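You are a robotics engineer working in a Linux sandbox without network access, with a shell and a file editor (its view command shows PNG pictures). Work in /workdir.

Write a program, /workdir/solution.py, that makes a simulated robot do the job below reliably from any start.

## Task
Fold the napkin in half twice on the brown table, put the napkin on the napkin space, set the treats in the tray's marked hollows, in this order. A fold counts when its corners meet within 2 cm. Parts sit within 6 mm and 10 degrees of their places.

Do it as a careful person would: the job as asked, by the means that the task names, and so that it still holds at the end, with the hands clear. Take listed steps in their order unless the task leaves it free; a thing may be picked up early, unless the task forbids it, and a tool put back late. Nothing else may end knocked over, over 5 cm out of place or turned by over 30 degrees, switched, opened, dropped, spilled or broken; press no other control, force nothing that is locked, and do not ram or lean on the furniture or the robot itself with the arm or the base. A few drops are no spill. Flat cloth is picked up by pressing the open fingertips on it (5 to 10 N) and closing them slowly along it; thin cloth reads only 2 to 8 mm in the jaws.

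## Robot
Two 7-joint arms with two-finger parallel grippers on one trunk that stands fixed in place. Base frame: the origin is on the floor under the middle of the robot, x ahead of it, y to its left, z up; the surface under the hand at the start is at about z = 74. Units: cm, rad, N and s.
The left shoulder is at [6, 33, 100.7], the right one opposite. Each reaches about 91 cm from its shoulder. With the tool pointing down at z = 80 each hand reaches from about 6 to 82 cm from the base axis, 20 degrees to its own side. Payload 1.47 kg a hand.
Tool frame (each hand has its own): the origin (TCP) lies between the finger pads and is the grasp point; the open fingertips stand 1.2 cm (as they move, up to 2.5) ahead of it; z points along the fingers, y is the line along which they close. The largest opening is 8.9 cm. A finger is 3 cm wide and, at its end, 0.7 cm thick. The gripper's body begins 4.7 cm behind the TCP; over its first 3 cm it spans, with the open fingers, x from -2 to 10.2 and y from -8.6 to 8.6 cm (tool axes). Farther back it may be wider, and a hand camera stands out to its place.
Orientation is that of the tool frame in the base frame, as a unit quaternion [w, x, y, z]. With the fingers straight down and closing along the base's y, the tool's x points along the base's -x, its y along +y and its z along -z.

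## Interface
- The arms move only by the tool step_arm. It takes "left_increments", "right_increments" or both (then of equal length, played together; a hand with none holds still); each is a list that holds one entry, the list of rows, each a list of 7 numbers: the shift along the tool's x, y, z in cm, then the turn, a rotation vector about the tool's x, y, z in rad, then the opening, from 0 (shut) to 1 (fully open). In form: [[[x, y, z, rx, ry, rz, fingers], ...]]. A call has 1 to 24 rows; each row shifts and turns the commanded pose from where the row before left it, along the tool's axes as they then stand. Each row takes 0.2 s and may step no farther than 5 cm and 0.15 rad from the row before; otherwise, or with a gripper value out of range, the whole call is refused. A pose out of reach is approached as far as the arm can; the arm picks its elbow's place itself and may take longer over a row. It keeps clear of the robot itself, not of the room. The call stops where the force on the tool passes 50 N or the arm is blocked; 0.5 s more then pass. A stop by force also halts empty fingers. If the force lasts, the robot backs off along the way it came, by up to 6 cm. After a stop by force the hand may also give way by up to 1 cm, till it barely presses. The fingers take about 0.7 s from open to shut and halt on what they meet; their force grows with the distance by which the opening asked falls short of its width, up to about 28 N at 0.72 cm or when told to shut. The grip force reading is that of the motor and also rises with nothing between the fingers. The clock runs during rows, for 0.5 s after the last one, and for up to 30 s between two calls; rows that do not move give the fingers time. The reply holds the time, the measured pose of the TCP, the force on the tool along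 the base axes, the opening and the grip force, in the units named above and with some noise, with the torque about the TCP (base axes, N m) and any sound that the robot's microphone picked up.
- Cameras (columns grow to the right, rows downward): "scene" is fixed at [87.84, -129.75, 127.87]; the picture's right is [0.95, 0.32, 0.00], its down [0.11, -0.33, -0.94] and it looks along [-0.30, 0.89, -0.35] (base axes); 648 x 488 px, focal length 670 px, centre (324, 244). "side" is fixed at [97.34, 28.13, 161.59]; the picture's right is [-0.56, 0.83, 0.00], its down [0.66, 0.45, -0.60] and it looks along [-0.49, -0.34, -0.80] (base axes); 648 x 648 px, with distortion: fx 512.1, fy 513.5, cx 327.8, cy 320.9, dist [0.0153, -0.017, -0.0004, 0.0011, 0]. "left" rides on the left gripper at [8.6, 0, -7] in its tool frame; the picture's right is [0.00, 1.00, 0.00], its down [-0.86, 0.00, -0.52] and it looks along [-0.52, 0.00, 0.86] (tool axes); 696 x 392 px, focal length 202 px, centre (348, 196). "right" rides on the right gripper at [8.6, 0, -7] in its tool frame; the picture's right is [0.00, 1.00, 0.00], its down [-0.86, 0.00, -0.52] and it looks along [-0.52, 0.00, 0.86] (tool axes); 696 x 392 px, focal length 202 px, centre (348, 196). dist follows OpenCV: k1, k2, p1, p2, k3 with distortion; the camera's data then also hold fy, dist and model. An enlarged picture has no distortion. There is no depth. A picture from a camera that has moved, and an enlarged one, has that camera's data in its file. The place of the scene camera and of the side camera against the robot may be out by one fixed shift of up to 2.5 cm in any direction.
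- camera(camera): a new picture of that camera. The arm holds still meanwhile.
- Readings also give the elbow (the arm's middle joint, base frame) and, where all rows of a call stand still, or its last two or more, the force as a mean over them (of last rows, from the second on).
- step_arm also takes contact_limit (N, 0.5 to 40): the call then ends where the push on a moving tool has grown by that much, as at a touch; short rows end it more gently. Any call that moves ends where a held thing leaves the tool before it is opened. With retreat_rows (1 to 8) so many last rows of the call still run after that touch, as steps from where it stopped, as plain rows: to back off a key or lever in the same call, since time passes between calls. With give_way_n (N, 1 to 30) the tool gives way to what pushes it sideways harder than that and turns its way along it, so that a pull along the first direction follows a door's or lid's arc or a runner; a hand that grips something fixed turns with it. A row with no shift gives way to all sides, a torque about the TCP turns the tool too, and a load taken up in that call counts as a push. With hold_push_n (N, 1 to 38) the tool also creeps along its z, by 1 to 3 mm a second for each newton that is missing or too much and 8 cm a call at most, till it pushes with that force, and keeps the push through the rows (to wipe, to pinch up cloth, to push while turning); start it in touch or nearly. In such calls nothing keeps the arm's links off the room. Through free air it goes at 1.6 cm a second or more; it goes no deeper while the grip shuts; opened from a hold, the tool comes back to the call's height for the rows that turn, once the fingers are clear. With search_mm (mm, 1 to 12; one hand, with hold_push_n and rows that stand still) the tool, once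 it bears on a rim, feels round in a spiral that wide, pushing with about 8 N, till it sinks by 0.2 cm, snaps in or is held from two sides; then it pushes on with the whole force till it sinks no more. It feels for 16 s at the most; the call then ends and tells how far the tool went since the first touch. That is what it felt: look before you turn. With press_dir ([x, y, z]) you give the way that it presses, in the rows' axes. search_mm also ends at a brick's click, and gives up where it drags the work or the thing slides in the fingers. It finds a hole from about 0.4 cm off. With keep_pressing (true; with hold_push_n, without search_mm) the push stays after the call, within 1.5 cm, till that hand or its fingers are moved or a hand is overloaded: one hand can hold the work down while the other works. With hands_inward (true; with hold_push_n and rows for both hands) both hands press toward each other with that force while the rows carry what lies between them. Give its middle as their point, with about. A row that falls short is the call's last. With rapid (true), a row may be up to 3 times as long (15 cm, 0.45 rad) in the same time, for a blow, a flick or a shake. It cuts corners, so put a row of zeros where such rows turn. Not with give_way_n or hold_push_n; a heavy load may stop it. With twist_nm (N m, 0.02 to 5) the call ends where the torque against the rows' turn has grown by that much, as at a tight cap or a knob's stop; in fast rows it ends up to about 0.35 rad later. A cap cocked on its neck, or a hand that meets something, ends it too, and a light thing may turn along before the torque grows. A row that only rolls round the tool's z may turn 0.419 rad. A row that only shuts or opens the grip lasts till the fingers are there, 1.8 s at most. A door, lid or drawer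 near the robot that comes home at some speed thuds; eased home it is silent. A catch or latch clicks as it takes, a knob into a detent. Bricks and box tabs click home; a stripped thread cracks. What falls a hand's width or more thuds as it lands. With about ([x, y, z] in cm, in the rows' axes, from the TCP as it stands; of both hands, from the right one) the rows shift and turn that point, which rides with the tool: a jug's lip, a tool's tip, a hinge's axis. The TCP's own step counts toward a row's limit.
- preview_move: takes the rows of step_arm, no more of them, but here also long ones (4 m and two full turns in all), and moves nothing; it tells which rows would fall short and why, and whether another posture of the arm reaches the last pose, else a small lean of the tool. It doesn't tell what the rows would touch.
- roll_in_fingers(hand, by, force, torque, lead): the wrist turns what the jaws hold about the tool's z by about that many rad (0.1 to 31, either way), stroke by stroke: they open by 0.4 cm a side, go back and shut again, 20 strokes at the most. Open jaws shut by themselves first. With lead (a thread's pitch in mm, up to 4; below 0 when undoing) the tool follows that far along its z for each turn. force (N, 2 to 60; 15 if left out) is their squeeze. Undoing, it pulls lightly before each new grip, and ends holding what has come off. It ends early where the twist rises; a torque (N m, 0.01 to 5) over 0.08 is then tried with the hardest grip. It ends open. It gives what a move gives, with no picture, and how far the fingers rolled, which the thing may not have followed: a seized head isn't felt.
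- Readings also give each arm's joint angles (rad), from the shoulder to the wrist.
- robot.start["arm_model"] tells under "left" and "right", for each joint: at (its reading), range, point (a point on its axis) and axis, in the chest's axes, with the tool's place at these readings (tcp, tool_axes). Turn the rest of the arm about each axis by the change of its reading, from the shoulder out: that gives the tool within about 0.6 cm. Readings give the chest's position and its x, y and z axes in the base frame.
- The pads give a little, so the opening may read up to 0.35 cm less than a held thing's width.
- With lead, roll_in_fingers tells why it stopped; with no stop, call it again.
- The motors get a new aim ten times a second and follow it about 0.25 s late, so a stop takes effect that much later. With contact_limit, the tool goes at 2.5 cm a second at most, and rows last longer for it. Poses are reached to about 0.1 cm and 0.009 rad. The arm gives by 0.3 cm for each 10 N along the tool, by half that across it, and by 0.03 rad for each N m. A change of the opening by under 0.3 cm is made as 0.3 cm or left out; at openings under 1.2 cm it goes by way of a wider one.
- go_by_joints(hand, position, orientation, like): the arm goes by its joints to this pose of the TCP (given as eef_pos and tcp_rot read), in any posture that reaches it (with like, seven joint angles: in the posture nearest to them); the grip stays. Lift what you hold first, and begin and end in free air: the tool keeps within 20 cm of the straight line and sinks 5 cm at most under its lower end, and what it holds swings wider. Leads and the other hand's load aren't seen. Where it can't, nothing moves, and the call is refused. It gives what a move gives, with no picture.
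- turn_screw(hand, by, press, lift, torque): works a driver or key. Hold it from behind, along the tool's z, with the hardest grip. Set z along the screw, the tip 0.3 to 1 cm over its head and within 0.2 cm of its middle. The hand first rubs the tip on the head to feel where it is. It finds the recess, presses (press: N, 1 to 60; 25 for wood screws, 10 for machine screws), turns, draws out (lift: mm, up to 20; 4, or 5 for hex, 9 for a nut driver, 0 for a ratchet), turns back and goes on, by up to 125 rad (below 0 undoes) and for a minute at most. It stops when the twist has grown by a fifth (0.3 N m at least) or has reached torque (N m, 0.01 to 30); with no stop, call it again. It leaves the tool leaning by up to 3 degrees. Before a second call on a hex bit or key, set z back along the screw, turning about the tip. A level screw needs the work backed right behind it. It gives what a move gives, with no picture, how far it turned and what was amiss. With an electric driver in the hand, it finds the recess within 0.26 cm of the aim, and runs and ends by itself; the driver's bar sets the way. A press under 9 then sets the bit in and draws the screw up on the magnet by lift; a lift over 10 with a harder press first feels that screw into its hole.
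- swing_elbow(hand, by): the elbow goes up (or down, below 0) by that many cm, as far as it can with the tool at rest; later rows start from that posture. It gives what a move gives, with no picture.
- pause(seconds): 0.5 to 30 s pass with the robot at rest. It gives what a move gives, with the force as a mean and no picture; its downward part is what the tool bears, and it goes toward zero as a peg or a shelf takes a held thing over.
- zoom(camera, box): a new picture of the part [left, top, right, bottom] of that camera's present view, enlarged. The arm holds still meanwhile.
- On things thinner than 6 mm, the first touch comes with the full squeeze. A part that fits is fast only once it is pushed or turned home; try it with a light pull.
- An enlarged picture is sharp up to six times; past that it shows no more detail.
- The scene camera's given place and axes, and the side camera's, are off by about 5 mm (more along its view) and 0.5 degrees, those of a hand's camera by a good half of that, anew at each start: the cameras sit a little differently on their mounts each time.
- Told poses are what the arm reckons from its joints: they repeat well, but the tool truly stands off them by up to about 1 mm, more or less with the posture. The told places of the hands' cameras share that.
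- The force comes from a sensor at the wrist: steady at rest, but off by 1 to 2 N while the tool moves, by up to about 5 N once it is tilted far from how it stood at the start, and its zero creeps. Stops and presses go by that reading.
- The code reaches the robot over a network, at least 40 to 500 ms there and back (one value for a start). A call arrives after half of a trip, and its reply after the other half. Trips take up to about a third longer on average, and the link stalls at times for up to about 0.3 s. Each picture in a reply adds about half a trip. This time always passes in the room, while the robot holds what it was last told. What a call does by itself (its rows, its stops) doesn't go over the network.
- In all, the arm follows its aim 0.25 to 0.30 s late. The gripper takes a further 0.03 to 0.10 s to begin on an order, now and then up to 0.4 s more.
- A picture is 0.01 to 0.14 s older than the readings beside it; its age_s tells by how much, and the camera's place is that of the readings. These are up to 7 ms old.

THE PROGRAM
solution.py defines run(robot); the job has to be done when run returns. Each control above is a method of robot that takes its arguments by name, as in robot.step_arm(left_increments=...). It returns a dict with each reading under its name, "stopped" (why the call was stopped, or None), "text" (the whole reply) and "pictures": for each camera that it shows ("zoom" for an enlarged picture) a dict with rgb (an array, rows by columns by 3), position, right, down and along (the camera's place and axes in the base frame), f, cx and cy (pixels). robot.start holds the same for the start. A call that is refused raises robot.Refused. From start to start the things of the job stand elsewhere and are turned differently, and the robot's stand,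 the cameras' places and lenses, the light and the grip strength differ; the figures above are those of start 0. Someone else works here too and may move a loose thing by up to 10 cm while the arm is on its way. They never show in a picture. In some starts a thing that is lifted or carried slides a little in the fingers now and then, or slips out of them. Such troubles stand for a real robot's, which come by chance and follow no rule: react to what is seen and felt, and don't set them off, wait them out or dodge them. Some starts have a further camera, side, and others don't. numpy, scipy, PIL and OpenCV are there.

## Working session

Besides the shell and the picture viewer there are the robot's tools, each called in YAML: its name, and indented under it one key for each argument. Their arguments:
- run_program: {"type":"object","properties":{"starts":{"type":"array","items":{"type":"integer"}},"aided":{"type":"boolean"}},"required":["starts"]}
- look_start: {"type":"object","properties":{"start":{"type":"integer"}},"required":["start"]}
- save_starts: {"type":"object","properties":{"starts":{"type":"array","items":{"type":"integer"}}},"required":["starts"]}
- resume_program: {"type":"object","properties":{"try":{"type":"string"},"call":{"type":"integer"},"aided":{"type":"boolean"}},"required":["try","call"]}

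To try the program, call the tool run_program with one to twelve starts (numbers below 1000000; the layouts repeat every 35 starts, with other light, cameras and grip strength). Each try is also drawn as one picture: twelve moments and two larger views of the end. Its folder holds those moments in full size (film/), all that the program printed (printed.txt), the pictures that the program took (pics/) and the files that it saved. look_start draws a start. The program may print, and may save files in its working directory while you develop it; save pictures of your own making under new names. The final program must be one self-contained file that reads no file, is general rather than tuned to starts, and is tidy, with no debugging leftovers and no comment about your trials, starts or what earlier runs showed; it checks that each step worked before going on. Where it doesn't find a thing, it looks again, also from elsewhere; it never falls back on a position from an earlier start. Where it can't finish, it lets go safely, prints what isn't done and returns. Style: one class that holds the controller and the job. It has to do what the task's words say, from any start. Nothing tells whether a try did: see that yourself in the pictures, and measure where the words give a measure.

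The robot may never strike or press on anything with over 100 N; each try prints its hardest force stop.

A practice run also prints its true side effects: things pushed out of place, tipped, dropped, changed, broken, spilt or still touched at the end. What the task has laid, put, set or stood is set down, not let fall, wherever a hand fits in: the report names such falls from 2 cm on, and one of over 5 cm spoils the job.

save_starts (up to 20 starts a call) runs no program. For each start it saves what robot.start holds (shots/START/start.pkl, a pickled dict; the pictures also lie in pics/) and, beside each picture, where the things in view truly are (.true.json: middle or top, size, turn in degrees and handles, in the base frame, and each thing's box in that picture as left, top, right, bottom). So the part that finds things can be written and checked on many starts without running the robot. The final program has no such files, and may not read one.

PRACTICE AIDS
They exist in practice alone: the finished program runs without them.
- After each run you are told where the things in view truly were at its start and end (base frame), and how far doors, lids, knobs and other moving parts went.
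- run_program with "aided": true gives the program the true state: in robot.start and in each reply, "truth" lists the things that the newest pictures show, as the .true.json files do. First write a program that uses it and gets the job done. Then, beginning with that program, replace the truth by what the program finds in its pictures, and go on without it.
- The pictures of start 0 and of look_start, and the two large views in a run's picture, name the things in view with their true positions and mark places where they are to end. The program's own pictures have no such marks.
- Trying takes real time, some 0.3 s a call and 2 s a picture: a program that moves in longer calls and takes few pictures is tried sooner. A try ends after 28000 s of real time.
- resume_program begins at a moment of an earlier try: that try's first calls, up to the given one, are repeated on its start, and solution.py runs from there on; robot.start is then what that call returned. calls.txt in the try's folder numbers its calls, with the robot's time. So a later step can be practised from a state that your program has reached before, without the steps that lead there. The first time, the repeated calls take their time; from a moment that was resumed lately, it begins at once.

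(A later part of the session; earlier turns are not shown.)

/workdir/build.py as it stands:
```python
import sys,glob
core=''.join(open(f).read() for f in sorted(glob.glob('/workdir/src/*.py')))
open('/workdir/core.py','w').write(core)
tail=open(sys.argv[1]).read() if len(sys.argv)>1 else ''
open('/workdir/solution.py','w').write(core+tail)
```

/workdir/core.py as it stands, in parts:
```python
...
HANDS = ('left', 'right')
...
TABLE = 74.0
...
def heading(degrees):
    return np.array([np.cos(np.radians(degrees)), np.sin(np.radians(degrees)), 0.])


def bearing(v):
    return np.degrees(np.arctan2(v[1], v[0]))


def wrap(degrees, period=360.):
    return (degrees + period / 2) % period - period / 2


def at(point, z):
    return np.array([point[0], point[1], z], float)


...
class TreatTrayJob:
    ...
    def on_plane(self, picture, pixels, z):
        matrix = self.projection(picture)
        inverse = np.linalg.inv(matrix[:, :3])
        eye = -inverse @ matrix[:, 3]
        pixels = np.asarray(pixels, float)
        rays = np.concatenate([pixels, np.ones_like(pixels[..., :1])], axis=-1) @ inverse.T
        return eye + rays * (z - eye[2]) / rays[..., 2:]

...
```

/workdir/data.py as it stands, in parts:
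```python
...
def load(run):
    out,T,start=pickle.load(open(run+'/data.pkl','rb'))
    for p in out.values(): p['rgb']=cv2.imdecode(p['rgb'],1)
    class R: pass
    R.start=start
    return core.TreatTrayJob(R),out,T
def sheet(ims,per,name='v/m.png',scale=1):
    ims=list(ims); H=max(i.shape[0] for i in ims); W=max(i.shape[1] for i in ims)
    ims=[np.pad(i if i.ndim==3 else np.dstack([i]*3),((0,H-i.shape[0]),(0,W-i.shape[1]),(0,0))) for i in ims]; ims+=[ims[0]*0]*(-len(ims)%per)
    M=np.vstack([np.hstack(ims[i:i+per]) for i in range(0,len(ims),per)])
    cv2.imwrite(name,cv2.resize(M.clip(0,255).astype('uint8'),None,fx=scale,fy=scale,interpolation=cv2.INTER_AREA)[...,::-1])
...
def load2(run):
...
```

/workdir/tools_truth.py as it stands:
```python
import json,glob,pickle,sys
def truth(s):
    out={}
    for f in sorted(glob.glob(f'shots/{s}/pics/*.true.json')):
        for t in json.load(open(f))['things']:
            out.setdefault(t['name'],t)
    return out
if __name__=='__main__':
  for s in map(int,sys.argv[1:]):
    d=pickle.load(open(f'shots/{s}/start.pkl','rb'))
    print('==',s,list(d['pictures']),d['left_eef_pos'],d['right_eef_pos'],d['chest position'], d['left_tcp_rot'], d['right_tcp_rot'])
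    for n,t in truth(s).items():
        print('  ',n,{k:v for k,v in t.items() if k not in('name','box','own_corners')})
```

View /workdir/v/m.png

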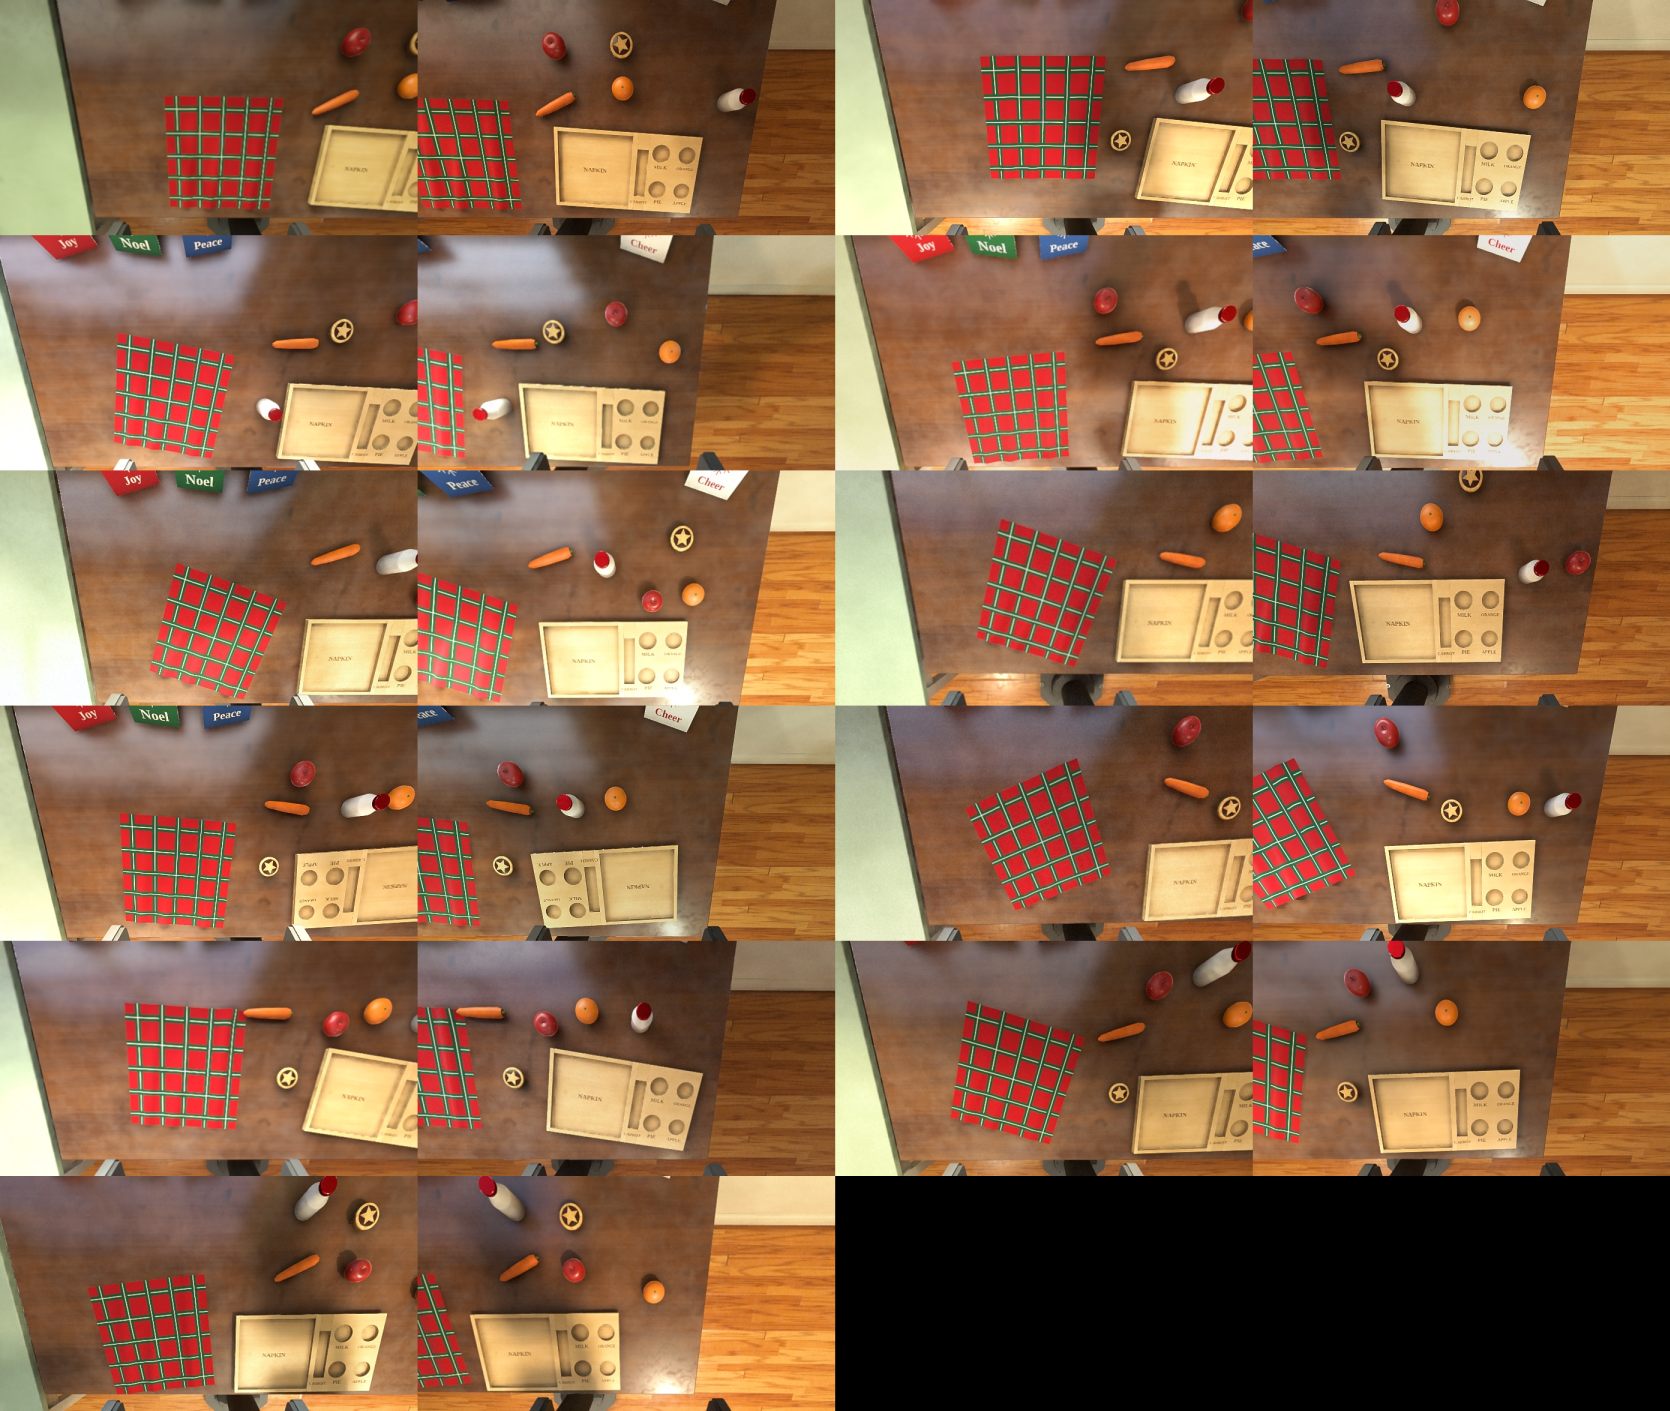

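```bash
cd /workdir && cat >> src/c_camera.py <<'E'
    def sample(self, picture, points, blur=0.):
        """Colours at a 2-D array of places, smoothed over about blur cm; NaN outside the picture."""
        image = picture['rgb'].astype(np.float32)
        sigma = blur * picture['f'] / np.linalg.norm(points.reshape(-1, 3).mean(0) - picture['position'])
        if sigma > 0.3:
            image = cv2.GaussianBlur(image, (0, 0), sigma)
        return cv2.remap(image, self.pixels(picture, points).astype(np.float32), None, cv2.INTER_LINEAR,
                         borderValue=(np.nan,) * 3)

    def top_view(self, picture, centre, angle, half, scale):
        """The picture laid flat on the centre's level: rows run along the bearing, columns to its left."""
        along, across = (np.arange(-round(h * scale), round(h * scale) + 1) / scale for h in half)
        places = centre + along[:, None, None] * heading(angle) + across[None, :, None] * heading(angle + 90)
        return self.sample(picture, places, 0.4 / scale), places

E
cat >> src/a_head.py <<'E'

def redness(rgb):
    return (rgb[..., 0] - rgb[..., 1]) / (rgb[..., 0] + rgb[..., 1] + 20)


def plaid(along, across):
    """The napkin's redness at these distances from a crossing of its bands."""
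    band = [np.clip(0.5 + 5 * (BAND / 2 - np.abs(wrap(d, PITCH))), 0, 1) for d in (along[:, None], across[None, :])]
    return (0.6 - np.maximum(*band)).astype(np.float32)


def best_match(image, template):
    """Correlation of the template's best fit and the (row, column) of its middle there."""
    scores = cv2.matchTemplate(np.nan_to_num(image, nan=0.15), template, cv2.TM_CCOEFF_NORMED)
    row, column = np.unravel_index(scores.argmax(), scores.shape)
    scores = np.pad(scores, 1, mode='reflect')
    lines = scores[row:row + 3, column + 1], scores[row + 1, column:column + 3]
    fraction = [0.5 * (a - c) / min(a - 2 * b + c, -1e-6) for a, b, c in lines]
    return scores.max(), np.array([row, column]) + fraction + (np.array(template.shape) - 1) / 2


def place_of(places, index):
    return places[0, 0] + index[0] * (places[1, 0] - places[0, 0]) + index[1] * (places[0, 1] - places[0, 0])

E
sed -i 's/^REST_POSTURE.*/&\n\nNAPKIN, PITCH, BAND = 32.0, 6.4, 1.8  # side, and spacing and width of its green bands/' src/a_head.py
cat > src/d_napkin_vision.py <<'E'
    # ------------------------------------------------------ seeing the napkin

    def find_spread_napkin(self, picture, near, radius):
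        """Middle and bearing of the open napkin, or None."""
        steps = np.arange(-17, 17.1, 0.4)
        template = plaid(steps, steps)
        template[np.abs(steps) > NAPKIN / 2] = template[:, np.abs(steps) > NAPKIN / 2] = 0.2
        fits = []
        for angle in np.arange(-45, 45, 2.):
            view, places = self.top_view(picture, at(near, TABLE), angle, (radius + 17,) * 2, 2.5)
            score, index = best_match(redness(view), template)
            fits.append((score, place_of(places, index), angle))
        score, middle, angle = max(fits, key=lambda fit: fit[0])
        return (middle, angle) if score > 0.55 else None

    def crossing(self, picture, near, angle, slack=1.3):
        """The crossing of two bands that lies near a place, on that place's level, or None."""
        steps = np.arange(-2, 2.01, 0.1)
        view, places = self.top_view(picture, near, angle, (2 + slack,) * 2, 10)
        score, index = best_match(redness(view), plaid(steps, steps))
        found = place_of(places, index)
        whole = not np.isnan(view[tuple(slice(max(0, round(i) - 18), round(i) + 19) for i in index)]).any()
        return found if score > 0.7 and whole and np.abs(index / 10 - 2 - slack).max() < slack - 0.05 else None

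    def calibrate(self, pictures, middle, angle):
        """Find how the hand cameras truly sit from several views of the plaid; returns its crossings."""
        grid = np.array([middle + PITCH * (i * heading(angle) + k * heading(angle + 90))
                         for i in range(-2, 3) for k in range(-2, 3)])
        sightings = []
        for picture in pictures:
            found = {n: self.crossing(picture, place, angle) for n, place in enumerate(grid)}
            seen = [n for n in found if found[n] is not None]
            if seen:
                sightings.append((picture, seen, self.pixels(picture, [found[n] for n in seen])))

        def unpack(values):
            return dict(zip(HANDS, values[:12].reshape(2, 6) * MOUNT_ERROR)), grid + values[12:].reshape(-1, 3)

        def residuals(values):
            mounts, places = unpack(values)
            parts = [values[:12], (places - grid)[:, :2].ravel(), (places[:, 2] - TABLE) / 0.05]
            for picture, seen, pixels in sightings:
                scale = np.linalg.norm(picture['position'] - middle) / picture['f'] / 0.05
                parts.append((self.pixels(picture, places[seen], mounts[picture['hand']]) - pixels).ravel() * scale)
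            return np.concatenate(parts)

        fit = optimize.least_squares(residuals, np.zeros(12 + grid.size), loss='soft_l1', max_nfev=40)
        self.mount, places = unpack(fit.x)
        self.fit = fit; self.sightings = sightings
        return places.reshape(5, 5, 3)

E
sed -i 's/^REST_POSTURE.*/&\nMOUNT_ERROR = np.array([0.25, 0.25, 0.3, 0.005, 0.005, 0.005])  # usual shift and turn of a hand camera/' src/a_head.py
python build.py exp/collect.py; cat > t1.py <<'E'
from data import *
import time
from core import *
np.set_printoptions(precision=2,suppress=True,linewidth=170)
ims=[]
for s in [0,1,2,3,4,5,6,7,8,10,11,12]:
    j,P,T=load2(f'runs/018_start{s}')
    for p,h in zip(P,'left right left left left right right right right right right right right right'.split()): p['hand']=h
    t=time.time(); m,a=j.find_spread_napkin(P[0],np.array([55,25,74]),25); t1=time.time()-t
    G=j.calibrate(P[2:8],m,a)
    c=np.array(T['napkin']['own_corners'])
    r=j.fit.fun[87:]*.05
    print(s,m[:2]-T['napkin']['centre'][:2],a,[len(x[1]) for x in j.sightings],'rms %.3f'%r.std(),*[np.r_[j.mount[h][:3],np.degrees(j.mount[h][3:])] for h in HANDS],'%.1f %.1f'%(t1,time.time()-t))
    # centre line vs corners
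    n=heading(a); print('    far corners - centre line',(c[3]-G[2,4])@n,(c[2]-G[2,0])@n,'near',(c[0]-G[2,4])@n,(c[1]-G[2,0])@n,'z',G[2,:,2],G[1,:,2])
    if s in(0,3,8): ims.append(np.nan_to_num(j.top_view(P[2],m,a,(18,18),15)[0]))
sheet(ims,3)
E
python t1.py
```

```text
0 [-0.1  -0.26] -1.0 [25, 23, 25, 20, 22, 23] rms 0.080 [-0.27 -0.08  0.07  0.17 -0.15 -0.05] [ 0.43  0.03 -0.64 -0.45  0.27  0.05] 0.4 1.6
    far corners - centre line 16.011473638529303 16.076068565283084 near -15.987143087762673 -15.934764845514993 z [74.   74.01 74.01 74.01 74.01] [74.   74.02 74.02 74.01 74.02]
1 [-0.22 -0.18] -1.0 [25, 23, 25, 23, 22, 23] rms 0.094 [-0.11 -0.7  -0.05  0.67  0.34 -0.22] [-0.49 -0.22 -0.59  0.03 -0.11 -0.92] 0.4 1.1
    far corners - centre line 15.657664519430625 16.05933886657544 near -16.330480762998974 -15.84452881213208 z [74.01 74.   74.02 74.01 74.01] [74.02 74.   74.03 74.01 74.02]
2 [-0.13 -0.55] -11.0 [25, 23, 25, 21, 23, 24] rms 0.077 [-0.44 -0.52  0.29  0.49  0.34 -0.79] [ 0.28  0.51 -0.13 -0.59  0.14 -0.65] 0.3 1.0
    far corners - centre line 15.759348926813342 16.081885509343287 near -16.29043864516619 -15.845142003440825 z [74.01 74.03 74.03 74.03 74.03] [74.01 74.03 74.04 74.03 74.04]
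3 [-0.14  0.08] 5.0 [25, 23, 25, 23, 22, 23] rms 0.114 [ 0.14 -0.6  -0.36  0.72  0.29 -0.49] [-0.49  0.01  0.25 -0.07 -0.59 -1.04] 0.4 1.4
    far corners - centre line 15.844616121935573 16.101280633545105 near -16.21289312398362 -15.886504018175957 z [74.   73.99 74.   74.   73.99] [74.   73.99 74.   73.99 74.  ]
4 [-0.19  0.16] -19.0 [25, 25, 25, 23, 22, 24] rms 0.060 [-0.1   0.14  0.48 -0.44 -0.27  0.23] [-0.06 -0.54  0.62 -0.18  0.26  0.14] 0.3 1.1
    far corners - centre line 16.001547850032374 15.982537846537335 near -15.932784761866992 -15.928593716247963 z [74.   73.99 74.   74.   73.99] [74.   73.99 74.   73.99 74.  ]
5 [-0.28  0.44] -17.0 [25, 25, 25, 23, 22, 24] rms 0.111 [-0.    0.42 -0.33 -0.68 -0.65  0.52] [ 0.47 -0.4  -0.33  0.16  0.47  0.64] 0.5 2.1
    far corners - centre line 16.236398516272036 15.947751970104632 near -15.753502834297786 -15.989155317454463 z [74.   73.99 74.01 74.   73.99] [74.   73.99 74.01 73.99 74.  ]
6 [0.01 0.12] -5.0 [25, 25, 25, 24, 22, 24] rms 0.053 [ 0.43  0.15  0.17 -0.19  0.52 -0.27] [-0.03 -0.47 -0.25  0.75  0.05  0.06] 0.4 1.3
    far corners - centre line 15.87249182778755 15.990001909203349 near -16.11529282393351 -16.06750733671584 z [73.96 73.96 73.98 73.97 73.97] [73.96 73.96 73.98 73.97 73.98]
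7 [-0.27  0.59] 21.0 [23, 22, 23, 23, 22, 23] rms 0.114 [ 0.19 -0.46 -0.15  0.58 -0.08 -0.59] [-0.74 -0.18  0.27  0.26 -0.7  -0.55] 0.5 1.3
    far corners - centre line 15.88082205769861 16.044561628648157 near -16.053573961162172 -15.976572201175257 z [74.   73.99 74.   74.   73.99] [74.   73.99 74.01 73.99 74.  ]
8 [ 0.3  -0.49] 1.0 [25, 25, 25, 23, 22, 23] rms 0.083 [-0.45  0.5   0.31 -0.58 -0.26  1.2 ] [ 0.33 -0.58 -0.08  0.26 -0.2   1.49] 0.4 1.2
    far corners - centre line 16.1428042045472 15.699696153211285 near -15.775025399310147 -16.204171525496243 z [73.98 73.97 74.   73.98 73.97] [73.97 73.95 74.   73.97 73.98]
10 [0.01 0.48] -3.0 [25, 24, 25, 23, 22, 23] rms 0.056 [ 0.56  0.08  0.13 -0.03  0.34 -0.38] [-0.12 -0.34  0.11  0.16 -0.29 -0.4 ] 0.4 1.2
    far corners - centre line 15.88435442393746 15.972915031447307 near -16.1607618138219 -15.9671046572123 z [74.   73.97 74.   73.99 73.98] [73.99 73.97 74.   73.98 74.  ]
11 [-0.57  0.04] -17.0 [25, 23, 25, 24, 22, 24] rms 0.046 [ 0.11 -0.33 -0.18 -0.05 -0.06 -0.3 ] [-0.04  0.06  0.34 -0.05 -0.34 -0.18] 0.4 1.1
    far corners - centre line 15.970490090647406 15.98601640547855 near -16.027330224101892 -16.083677492328608 z [74.05 74.03 74.04 74.04 74.03] [74.05 74.03 74.05 74.03 74.04]
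12 [-0.18  0.33] 7.0 [25, 24, 25, 23, 22, 23] rms 0.039 [ 0.07 -0.22  0.47  0.04 -0.36  0.15] [-0.13  0.   -0.01 -0.2   0.18  0.63] 0.4 1.1
    far corners - centre line 16.037883138402453 15.866536995561177 near -15.901120307907524 -16.18566714069347 z [74.05 74.03 74.04 74.04 74.03] [74.06 74.03 74.05 74.03 74.04]
```

View /workdir/v/m.png

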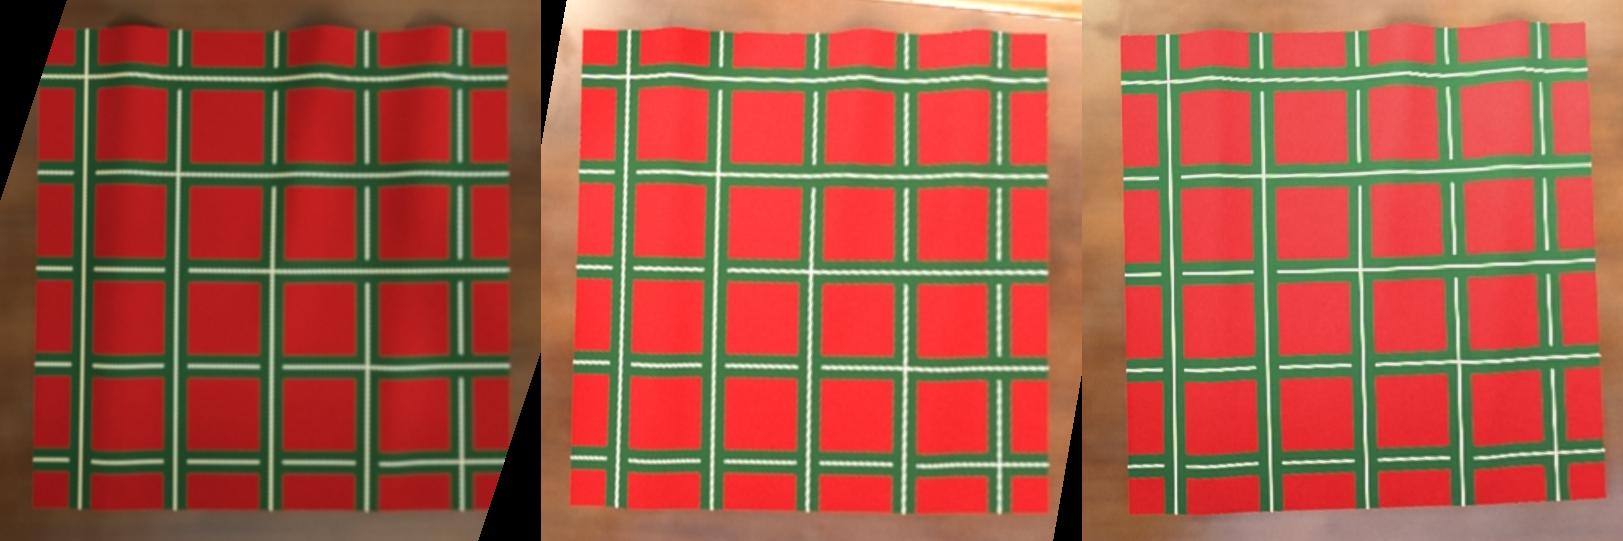

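```bash
cd /workdir && cat > t2.py <<'E'
from data import *
from core import *
np.set_printoptions(precision=2,suppress=True,linewidth=170)
for s in [1,3,8,12]:
    j,P,T=load2(f'runs/018_start{s}')
    for p,h in zip(P,'left right left left left right right right right right right right right right'.split()): p['hand']=h
    m,a=j.find_spread_napkin(P[0],np.array([55,25,74]),25)
    G=j.calibrate(P[2:8],m,a).reshape(-1,3); print(s)
    for mode in('cal','raw'):
      if mode=='raw': j.mount={h:np.zeros(6) for h in HANDS}
      for p,seen,px in j.sightings:
        X=np.array([j.on_plane(p,q,G[n,2]) for q,n in zip(px,seen)]); d=(X-G[seen])[:,:2]; r=(G[seen]-G[12])[:,:2]
        A=np.zeros((2*len(r),4)); A[0::2,0]=1;A[1::2,1]=1;A[0::2,2]=-r[:,1];A[1::2,2]=r[:,0];A[0::2,3]=r[:,0];A[1::2,3]=r[:,1]
        x=np.linalg.lstsq(A,d.ravel(),rcond=None)[0]
        print('   ',mode,p['hand'],p['age_s'],'shift',x[:2],'rot %.2f scale%% %.2f rest %.3f'%(np.degrees(x[2]),x[3]*100,(A@x-d.ravel()).std()))
E
python t2.py
```

```text
1
    cal left 0.102 shift [-0.11  0.04] rot 0.02 scale% 0.05 rest 0.028
    cal left 0.081 shift [-0.02  0.  ] rot -0.00 scale% 0.11 rest 0.020
    cal left 0.096 shift [-0.14  0.06] rot -0.01 scale% -0.03 rest 0.031
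    cal right 0.084 shift [ 0.14 -0.09] rot -0.02 scale% -0.04 rest 0.023
    cal right 0.095 shift [ 0.02 -0.02] rot -0.00 scale% 0.03 rest 0.040
    cal right 0.093 shift [ 0.1  -0.08] rot -0.03 scale% 0.17 rest 0.026
    raw left 0.102 shift [-0.38  0.27] rot 0.33 scale% 0.43 rest 0.021
    raw left 0.081 shift [-0.38 -0.19] rot 0.31 scale% 0.56 rest 0.019
    raw left 0.096 shift [ 0.14 -0.18] rot 0.30 scale% 0.35 rest 0.029
    raw right 0.084 shift [-0.26  0.01] rot 0.81 scale% -1.26 rest 0.014
    raw right 0.095 shift [-0.04 -0.47] rot 0.84 scale% -1.62 rest 0.027
    raw right 0.093 shift [ 0.51 -0.18] rot 0.81 scale% -0.98 rest 0.015
3
    cal left 0.104 shift [-0.09  0.04] rot 0.04 scale% -0.04 rest 0.026
    cal left 0.101 shift [-0.02  0.  ] rot -0.02 scale% 0.11 rest 0.022
    cal left 0.108 shift [-0.09  0.06] rot 0.00 scale% -0.01 rest 0.027
    cal right 0.105 shift [ 0.19 -0.12] rot -0.06 scale% -0.20 rest 0.032
    cal right 0.082 shift [ 0.03 -0.02] rot -0.02 scale% 0.06 rest 0.045
    cal right 0.082 shift [ 0.17 -0.13] rot -0.01 scale% 0.14 rest 0.030
    raw left 0.104 shift [-0.05  0.16] rot 0.60 scale% -0.46 rest 0.022
    raw left 0.101 shift [-0.29  0.08] rot 0.55 scale% -0.54 rest 0.016
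    raw left 0.108 shift [-0.13 -0.07] rot 0.56 scale% -0.42 rest 0.021
    raw right 0.105 shift [0.32 0.02] rot 0.76 scale% 0.60 rest 0.015
    raw right 0.082 shift [0.05 0.03] rot 0.81 scale% 0.81 rest 0.021
    raw right 0.082 shift [ 0.05 -0.27] rot 0.79 scale% 0.41 rest 0.014
8
    cal left 0.042 shift [0.18 0.01] rot 0.02 scale% -0.11 rest 0.019
    cal left 0.018 shift [ 0.01 -0.  ] rot -0.01 scale% -0.02 rest 0.022
    cal left 0.02 shift [ 0.11 -0.01] rot -0.02 scale% -0.08 rest 0.028
    cal right 0.032 shift [-0.08 -0.01] rot 0.08 scale% 0.01 rest 0.022
    cal right 0.043 shift [-0.03  0.01] rot 0.04 scale% 0.02 rest 0.033
    cal right 0.019 shift [-0.1   0.03] rot -0.08 scale% -0.21 rest 0.030
    raw left 0.042 shift [-0.36 -0.11] rot -1.20 scale% 0.20 rest 0.024
    raw left 0.018 shift [ 0.24 -0.52] rot -1.23 scale% 0.42 rest 0.021
    raw left 0.02 shift [0.66 0.1 ] rot -1.24 scale% 0.22 rest 0.016
    raw right 0.032 shift [-0.3   0.35] rot -1.45 scale% 0.24 rest 0.022
    raw right 0.043 shift [-0.44 -0.22] rot -1.45 scale% 0.19 rest 0.028
    raw right 0.019 shift [ 0.09 -0.3 ] rot -1.49 scale% -0.09 rest 0.023
12
    cal left 0.032 shift [-0.   -0.05] rot 0.01 scale% 0.02 rest 0.013
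    cal left 0.043 shift [-0. -0.] rot -0.02 scale% 0.01 rest 0.008
    cal left 0.023 shift [-0.01 -0.04] rot 0.00 scale% 0.03 rest 0.011
    cal right 0.018 shift [0.02 0.06] rot -0.03 scale% 0.07 rest 0.017
    cal right 0.039 shift [-0.    0.01] rot 0.01 scale% 0.07 rest 0.008
    cal right 0.036 shift [0.03 0.07] rot 0.03 scale% 0.05 rest 0.018
    raw left 0.032 shift [0.3  0.01] rot -0.23 scale% 1.27 rest 0.011
    raw left 0.043 shift [-0.06  0.24] rot -0.26 scale% 1.78 rest 0.013
    raw left 0.023 shift [-0.31 -0.09] rot -0.25 scale% 1.28 rest 0.010
    raw right 0.018 shift [-0.34 -0.22] rot -0.54 scale% -0.43 rest 0.025
    raw right 0.039 shift [ 0.22 -0.26] rot -0.55 scale% 0.01 rest 0.012
    raw right 0.036 shift [0.39 0.36] rot -0.55 scale% 0.49 rest 0.021
```

```bash
cd /workdir && python - <<'E'
s=open('src/d_napkin_vision.py').read()
s=s.replace("(places - grid)[:, :2].ravel(),","(places - grid)[:, :2].ravel() / 20,")
s=s.replace("""        fit = optimize.least_squares(residuals, np.zeros(12 + grid.size), loss='soft_l1', max_nfev=40)
""","""        fit = optimize.least_squares(residuals, np.zeros(12 + grid.size), method='lm')
        fit = optimize.least_squares(residuals, fit.x, loss='soft_l1', x_scale='jac', max_nfev=30)
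""")
open('src/d_napkin_vision.py','w').write(s)
E
python build.py exp/collect.py; sed -i 's/P\[2:8\]/P[:8]/; s/print(.    far corners.*/print("     ",np.array([(c[3]-G[2,4])@n,(c[2]-G[2,0])@n,(c[0]-G[2,4])@n,(c[1]-G[2,0])@n]),G[2,:,2],j.fit.nfev)/' t1.py; python t1.py
```

```text
0 [-0.1  -0.26] -1.0 [25, 22, 25, 23, 25, 20, 22, 23] rms 0.080 [-0.01 -0.09  0.21  0.11  0.09  0.4 ] [ 0.34 -0.01 -0.53 -0.4  -0.02  0.35] 0.5 2.0
      [ 16.11  16.02 -15.89 -15.99] [74.05 73.98 74.2  74.05 74.01] 9
1 [-0.22 -0.18] -1.0 [25, 16, 25, 23, 25, 23, 22, 23] rms 0.095 [-0.16 -0.3  -0.08  0.14 -0.02  0.62] [-0.32 -0.1  -0.78 -0.01 -0.1   0.03] 0.3 1.0
      [ 15.92  15.94 -16.07 -15.97] [74.09 73.98 74.19 74.02 74.01] 7
2 [-0.13 -0.55] -11.0 [25, 9, 25, 23, 25, 21, 23, 24] rms 0.078 [-0.4  -0.27  0.34  0.15  0.19 -0.07] [ 0.18  0.42 -0.2  -0.41 -0.22  0.1 ] 0.3 1.0
      [ 15.97  15.96 -16.08 -15.96] [74.02 74.03 74.06 74.03 74.03] 10
3 [-0.14  0.08] 5.0 [25, 12, 25, 23, 25, 23, 22, 23] rms 0.122 [ 0.03 -0.31 -0.28  0.26 -0.05 -0.01] [-0.03 -0.12  0.06  0.32 -0.17 -0.26] 0.3 1.0
      [ 15.98  16.   -16.08 -15.99] [74.03 73.93 74.02 74.01 74.  ] 12
4 [-0.19  0.16] -19.0 [25, 20, 25, 25, 25, 23, 22, 24] rms 0.060 [-0.11 -0.05  0.45 -0.17 -0.24  0.15] [-0.32 -0.56  0.74 -0.22 -0.08 -0.06] 0.3 0.9
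      [ 15.98  16.   -15.96 -15.92] [74.03 73.96 74.09 74.   73.98] 5
5 [-0.28  0.44] -17.0 [25, 15, 25, 25, 25, 23, 22, 24] rms 0.118 [ 0.06 -0.06 -0.23 -0.06 -0.29 -0.2 ] [ 0.12 -0.4   0.05 -0.1   0.22 -0.25] 0.3 1.2
      [ 16.04  16.09 -15.95 -15.85] [74.01 73.94 74.15 73.99 73.98] 10
6 [0.01 0.12] -5.0 [25, 11, 25, 25, 25, 24, 22, 24] rms 0.054 [ 0.19  0.06  0.18 -0.06  0.19 -0.33] [-0.04 -0.45 -0.2   0.7   0.06 -0.  ] 0.3 1.0
      [ 15.87  15.99 -16.12 -16.07] [73.99 73.88 73.98 73.98 73.97] 6
7 [-0.27  0.59] 21.0 [25, 17, 23, 22, 23, 23, 22, 23] rms 0.120 [ 0.1  -0.04 -0.03 -0.12 -0.42 -0.21] [-0.23  0.05  0.23 -0.05 -0.16  0.09] 0.3 1.2
      [ 16.01  15.99 -15.92 -16.03] [74.05 73.96 74.12 74.01 74.  ] 11
8 [ 0.3  -0.49] 1.0 [25, 7, 25, 25, 25, 23, 22, 23] rms 0.101 [-0.41  0.02  0.2   0.08  0.1   0.24] [ 0.27 -0.5   0.1  -0.03 -0.02  0.33] 0.3 1.0
      [ 15.82  15.86 -16.09 -16.05] [74.   73.95 73.99 73.98 73.97] 6
10 [0.01 0.48] -3.0 [25, 11, 25, 24, 25, 23, 22, 23] rms 0.056 [ 0.37  0.13  0.24 -0.17 -0.06 -0.05] [ 0.01 -0.44  0.14  0.28 -0.24  0.09] 0.3 1.1
      [ 15.98  15.87 -16.07 -16.07] [74.01 73.89 74.   73.99 73.99] 8
11 [-0.57  0.04] -17.0 [25, 10, 25, 23, 25, 24, 22, 24] rms 0.050 [ 0.4  -0.16 -0.3  -0.23  0.4  -0.35] [-0.07  0.13  0.2  -0.07 -0.36 -0.37] 0.3 1.1
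      [ 15.93  16.04 -16.06 -16.03] [74.16 74.03 74.04 74.03 74.03] 7
12 [-0.18  0.33] 7.0 [25, 6, 25, 24, 25, 23, 22, 23] rms 0.040 [ 0.26 -0.12  0.34 -0.04  0.   -0.12] [-0.14  0.07 -0.15 -0.23  0.23  0.37] 0.3 1.0
      [ 15.98  15.95 -15.96 -16.1 ] [74.17 74.03 74.07 74.03 74.02] 5
```

```bash
cd /workdir && sed -i "s/loss='soft_l1'/loss='cauchy'/" src/d_napkin_vision.py && python build.py exp/collect.py; sed -i "s/P\[2:8\]/P[:8]/; s/for mode in('cal','raw')/for mode in('cal',)/; s/\[1,3,8,12\]/[1,3,5,7]/" t2.py; python t2.py; python t1.py | cut -c1-150 | head -8
```

```text
1
    cal left 0.083 shift [ 0. -0.] rot -0.02 scale% -0.06 rest 0.011
    cal right 0.076 shift [0.   0.01] rot -0.03 scale% -0.01 rest 0.024
    cal left 0.102 shift [-0.01  0.02] rot 0.02 scale% 0.02 rest 0.007
    cal left 0.081 shift [-0.01 -0.  ] rot 0.01 scale% 0.08 rest 0.010
    cal left 0.096 shift [-0.01  0.02] rot -0.01 scale% -0.05 rest 0.008
    cal right 0.084 shift [0.17 0.11] rot 0.13 scale% 0.42 rest 0.024
    cal right 0.095 shift [ 0.05 -0.09] rot -0.02 scale% 0.53 rest 0.025
    cal right 0.093 shift [ 0.33 -0.34] rot -0.11 scale% 0.38 rest 0.030
3
    cal left 0.08 shift [-0.    0.01] rot 0.02 scale% -0.04 rest 0.021
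    cal right 0.094 shift [ 0.04 -0.03] rot -0.36 scale% 0.14 rest 0.067
    cal left 0.104 shift [-0.02  0.  ] rot 0.04 scale% -0.05 rest 0.009
    cal left 0.101 shift [-0.01  0.01] rot -0.02 scale% 0.02 rest 0.011
    cal left 0.108 shift [0.01 0.01] rot 0.00 scale% -0.01 rest 0.013
    cal right 0.105 shift [ 0.05 -0.02] rot 0.07 scale% 0.18 rest 0.039
    cal right 0.082 shift [ 0.18 -0.15] rot -0.05 scale% 0.54 rest 0.044
    cal right 0.082 shift [ 0.49 -0.32] rot -0.15 scale% 0.37 rest 0.033
5
    cal left 0.025 shift [ 0.01 -0.01] rot -0.01 scale% 0.05 rest 0.010
    cal right 0.049 shift [-0.  0.] rot 0.04 scale% -0.05 rest 0.020
    cal left 0.052 shift [0.02 0.01] rot -0.00 scale% 0.05 rest 0.009
    cal left 0.048 shift [ 0.01 -0.02] rot -0.00 scale% -0.13 rest 0.016
    cal left 0.043 shift [-0.01 -0.01] rot -0.01 scale% 0.06 rest 0.006
    cal right 0.054 shift [-0.07 -0.03] rot -0.10 scale% -0.33 rest 0.030
    cal right 0.043 shift [-0.16  0.21] rot 0.12 scale% -0.44 rest 0.032
    cal right 0.035 shift [-0.45  0.42] rot 0.16 scale% -0.20 rest 0.044
7
    cal left 0.044 shift [-0.01 -0.  ] rot 0.01 scale% -0.11 rest 0.010
    cal right 0.042 shift [0.01 0.01] rot -0.08 scale% 0.10 rest 0.031
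    cal left 0.019 shift [-0. -0.] rot -0.01 scale% -0.01 rest 0.010
    cal left 0.021 shift [-0.01 -0.  ] rot -0.02 scale% 0.02 rest 0.009
    cal left 0.037 shift [-0.01  0.02] rot 0.02 scale% 0.06 rest 0.008
    cal right 0.027 shift [ 0.27 -0.21] rot -0.03 scale% 0.14 rest 0.013
    cal right 0.029 shift [ 0.26 -0.25] rot -0.01 scale% 0.28 rest 0.011
    cal right 0.025 shift [ 0.24 -0.23] rot -0.01 scale% 0.01 rest 0.012
0 [-0.1  -0.26] -1.0 [25, 22, 25, 23, 25, 20, 22, 23] rms 0.097 [ 0.01 -0.09  0.17  0.13  0.08  0.41] [ 0.36  0.06 -0.56 -0.42 -0.05  0.31] 0.5 2.3
      [ 16.11  16.02 -15.89 -15.99] [74.05 73.98 74.24 74.04 74.01] 24
1 [-0.22 -0.18] -1.0 [25, 16, 25, 23, 25, 23, 22, 23] rms 0.141 [-0.15 -0.31  0.05  0.16  0.12  0.3 ] [-0.36 -0.45 -0.82  0.7  -0.   -0.3 ] 0.3 1.6
      [ 15.92  16.06 -16.07 -15.85] [74.02 73.92 74.03 74.   73.99] 30
2 [-0.13 -0.55] -11.0 [25, 9, 25, 23, 25, 21, 23, 24] rms 0.105 [-0.37 -0.2   0.31  0.1   0.17 -0.  ] [ 0.09  0.45 -0.2  -0.35 -0.29  0.06] 0.3 1.2
      [ 16.03  16.   -16.02 -15.93] [74.01 74.01 74.01 74.01 74.01] 17
3 [-0.14  0.08] 5.0 [25, 12, 25, 23, 25, 23, 22, 23] rms 0.175 [-0.06 -0.31 -0.26  0.32 -0.07 -0.2 ] [-0.12 -0.49 -0.03  1.03 -0.25 -0.54] 0.3 1.6
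      [ 16.02  16.1  -16.04 -15.89] [74.   73.86 74.02 74.   74.  ] 30
```

```bash
cd /workdir && sed -i "s/loss='cauchy'/loss='soft_l1'/" src/d_napkin_vision.py && python build.py exp/collect.py; cat > t3.py <<'E'
from data import *
from core import *
np.set_printoptions(precision=2,suppress=True,linewidth=170)
for s in [0,1,2,3,4,5,6,7,8,10,11,12]:
    j,P,T=load2(f'runs/018_start{s}')
    for p,h in zip(P,'left right left left left right right right right right right right right right'.split()): p['hand']=h
    m,a=j.find_spread_napkin(P[0],np.array([55,25,74]),25); c=np.array(T['napkin']['own_corners']); G={}
    for h in HANDS:
        j.mount={h:np.zeros(6) for h in HANDS}
        G[h]=g=j.calibrate([p for p in P[:8] if p['hand']==h],m,a); r=j.fit.fun[87:]*.05
        far=(g[4,0]+g[4,4])/2+heading(a)*3.2; u=g[4,4]-g[4,0]; v=c[3]-c[2]
        print(s,h,'rms %.3f'%r.std(),np.r_[j.mount[h][:3],np.degrees(j.mount[h][3:])],'far mid err',(far-(c[2]+c[3])/2)[:2],'ang %.2f'%(bearing(u)-bearing(v)),end='  ' if h=='left' else '\n')
E
python t3.py; cat runs/018_start7/calls.txt | sed -n 14,24p
```

```text
0 left rms 0.012 [ 0.06 -0.13  0.21  0.17  0.09  0.63] far mid err [-0.11 -0.11] ang 0.55  0 right rms 0.017 [ 0.23 -0.4  -0.75  0.09 -0.04  0.15] far mid err [-0.    0.05] ang 0.13
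1 left rms 0.011 [-0.14 -0.34  0.11  0.17  0.14  0.28] far mid err [-0.02  0.01] ang -0.02  1 right rms 0.017 [-0.1  -0.29 -0.58  0.13  0.15 -0.1 ] far mid err [ 0.23 -0.08] ang 0.13
2 left rms 0.014 [-0.39 -0.18  0.29  0.09  0.15 -0.02] far mid err [-0.04 -0.13] ang 0.27  2 right rms 0.023 [ 0.28  0.07 -0.17 -0.06 -0.09 -0.03] far mid err [ 0.12 -0.02] ang 0.16
3 left rms 0.012 [-0.   -0.28 -0.24  0.28 -0.03 -0.04] far mid err [-0.08 -0.01] ang 0.03  3 right rms 0.011 [ 0.18  0.01  0.28 -0.07  0.03 -0.18] far mid err [ 0.19 -0.17] ang 0.14
4 left rms 0.013 [-0.1  -0.1   0.46 -0.15 -0.27  0.23] far mid err [ 0.07 -0.08] ang 0.19  4 right rms 0.017 [-0.38 -0.46  0.68 -0.32 -0.14  0.04] far mid err [-0.11  0.  ] ang 0.25
5 left rms 0.012 [ 0.09 -0.05 -0.38 -0.07 -0.36 -0.09] far mid err [-0.   -0.09] ang 0.07  5 right rms 0.017 [-0.12 -0.25 -0.25 -0.1  -0.07 -0.18] far mid err [-0.28  0.12] ang 0.18
6 left rms 0.011 [ 0.24  0.11  0.14 -0.13  0.23 -0.13] far mid err [0.09 0.1 ] ang 0.09  6 right rms 0.015 [ 0.   -0.18 -0.14  0.37  0.07  0.13] far mid err [ 0.  -0.1] ang -0.04
7 left rms 0.012 [ 0.08  0.01  0.11 -0.12 -0.36 -0.14] far mid err [-0.13  0.1 ] ang 0.38  7 right rms 0.017 [-0.09 -0.13  0.41  0.12  0.03 -0.09] far mid err [ 0.15 -0.19] ang 0.06
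8 left rms 0.017 [-0.41  0.04  0.09  0.07  0.09  0.18] far mid err [ 0.23 -0.03] ang 0.20  8 right rms 0.013 [ 0.07 -0.45 -0.01  0.1  -0.2   0.31] far mid err [-0.06 -0.02] ang 0.25
10 left rms 0.011 [ 0.36  0.15  0.27 -0.17 -0.03 -0.07] far mid err [ 0.06 -0.12] ang 0.35  10 right rms 0.020 [ 0.11 -0.28  0.26  0.05 -0.15  0.13] far mid err [ 0.07 -0.18] ang 0.19
11 left rms 0.027 [ 0.38 -0.13 -0.39 -0.2   0.37 -0.48] far mid err [ 0.01 -0.16] ang -0.15  11 right rms 0.015 [-0.01 -0.15  0.28  0.24 -0.22 -0.46] far mid err [ 0.04 -0.01] ang -0.06
12 left rms 0.012 [ 0.24 -0.16  0.38  0.01 -0.01 -0.21] far mid err [ 0.06 -0.05] ang -0.12  12 right rms 0.013 [-0.13 -0.23 -0.06  0.1   0.3   0.28] far mid err [0.05 0.07] ang 0.09
14 22.9 s zoom
15 25.9 s go_by_joints
16 26.9 s step_arm
17 30.5 s go_by_joints
18 30.6 s zoom
19 34.1 s go_by_joints
20 34.2 s zoom
21 37.1 s go_by_joints
22 37.1 s zoom
23 39.9 s go_by_joints
24 40.0 s zoom
```

```bash
cd /workdir && python - <<'E'
s=open('src/d_napkin_vision.py').read()
a=s.index('    def calibrate')
s=s[:a]+'''    def calibrate(self, hand, pictures, middle, angle):
        """Find how a hand's camera truly sits on its mount, from several views of the plaid."""
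        grid = np.array([middle + PITCH * (i * heading(angle) + k * heading(angle + 90))
                         for i in range(-2, 3) for k in range(-2, 3)])
        sightings = []
        for picture in pictures:
            found = [self.crossing(picture, place, angle) for place in grid]
            seen = [n for n, place in enumerate(found) if place is not None]
            if len(seen) >= 6:
                sightings.append((picture, seen, self.pixels(picture, [found[n] for n in seen])))

        def residuals(values):
            mount, offsets = values[:6] * MOUNT_ERROR, values[6:].reshape(-1, 3)
            parts = [values[:6], (offsets / [20, 20, 0.05]).ravel()]
            for picture, seen, pixels in sightings:
                weight = np.linalg.norm(picture['position'] - middle) / picture['f'] / 0.03
                parts.append((self.pixels(picture, (grid + offsets)[seen], mount) - pixels).ravel() * weight)
            return np.concatenate(parts)

        fit = optimize.least_squares(residuals, np.zeros(6 + grid.size), method='lm')
        fit = optimize.least_squares(residuals, fit.x, loss='soft_l1', x_scale='jac', max_nfev=30)
        if len(sightings) < 3 or np.median(np.abs(fit.fun)) > 2 or np.abs(fit.x[:6]).max() > 5:
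            return False
        self.mount[hand] = fit.x[:6] * MOUNT_ERROR
        return True

'''
open('src/d_napkin_vision.py','w').write(s)
E
python build.py exp/collect.py; cat > prep.py <<'E'
from data import *
from core import *
D={}
for r in sorted(glob.glob('runs/018_start*'))+['runs/019_start8']:
    s=int(r.split('start')[1]); j,P,T=load2(r)
    for p,h in zip(P,'left right left left left right right right right right right right right right'.split()): p['hand']=h
    m,a=j.find_spread_napkin(P[0],np.array([55,25,74]),25)
    for h in HANDS: assert j.calibrate(h,[p for p in P[:8] if p['hand']==h],m,a)
    D[s]=(r,j.mount); print(s,len(P),end='; ')
pickle.dump(D,open('mounts.pkl','wb'))
E
python prep.py; cat >> data.py <<'E'
def each():
    for s,(r,m) in sorted(pickle.load(open('mounts.pkl','rb')).items()):
        j,P,T=load2(r); j.mount=m
        for p,h in zip(P,'left right left left left right right right right right right right right right'.split()): p['hand']=h
        yield s,j,P,T
E
python - <<'E'
from data import *
from core import *
ims=[]
for s,j,P,T in each():
    if s==8:
        for n,z,p in zip(['small milk bottle','mince pie','small orange','small apple','carrot'],[84.2,76.7,76.2,76.6,75.1],P[9:]):
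            t=T[n]; a=t['yaw'] if n=='carrot' else 0
            v=np.nan_to_num(j.top_view(p,at(t['centre'],z),a,(4,7 if n=='carrot' else 4),40)[0])
            v[::40]=v[::40]*.6; v[:,::40]*=.6; ims.append(v)
    if s==1:
        t=T['wooden treat tray']; v=np.nan_to_num(j.top_view(P[8],at(t['centre'],75.8),t['yaw']-90,(13,22),36)[0]); v[::36]*=.75; v[:,::36]*=.75; tray=v
sheet([np.hstack(ims[:4]),ims[4],],1); a=cv2.imread('v/m.png'); sheet([tray,a[...,::-1]],1)
E
```

```text
0 10; 1 12; 10 10; 11 10; 12 10; 2 11; 3 10; 4 10; 5 10; 6 10; 7 10; 8 10; 8 14; 
```

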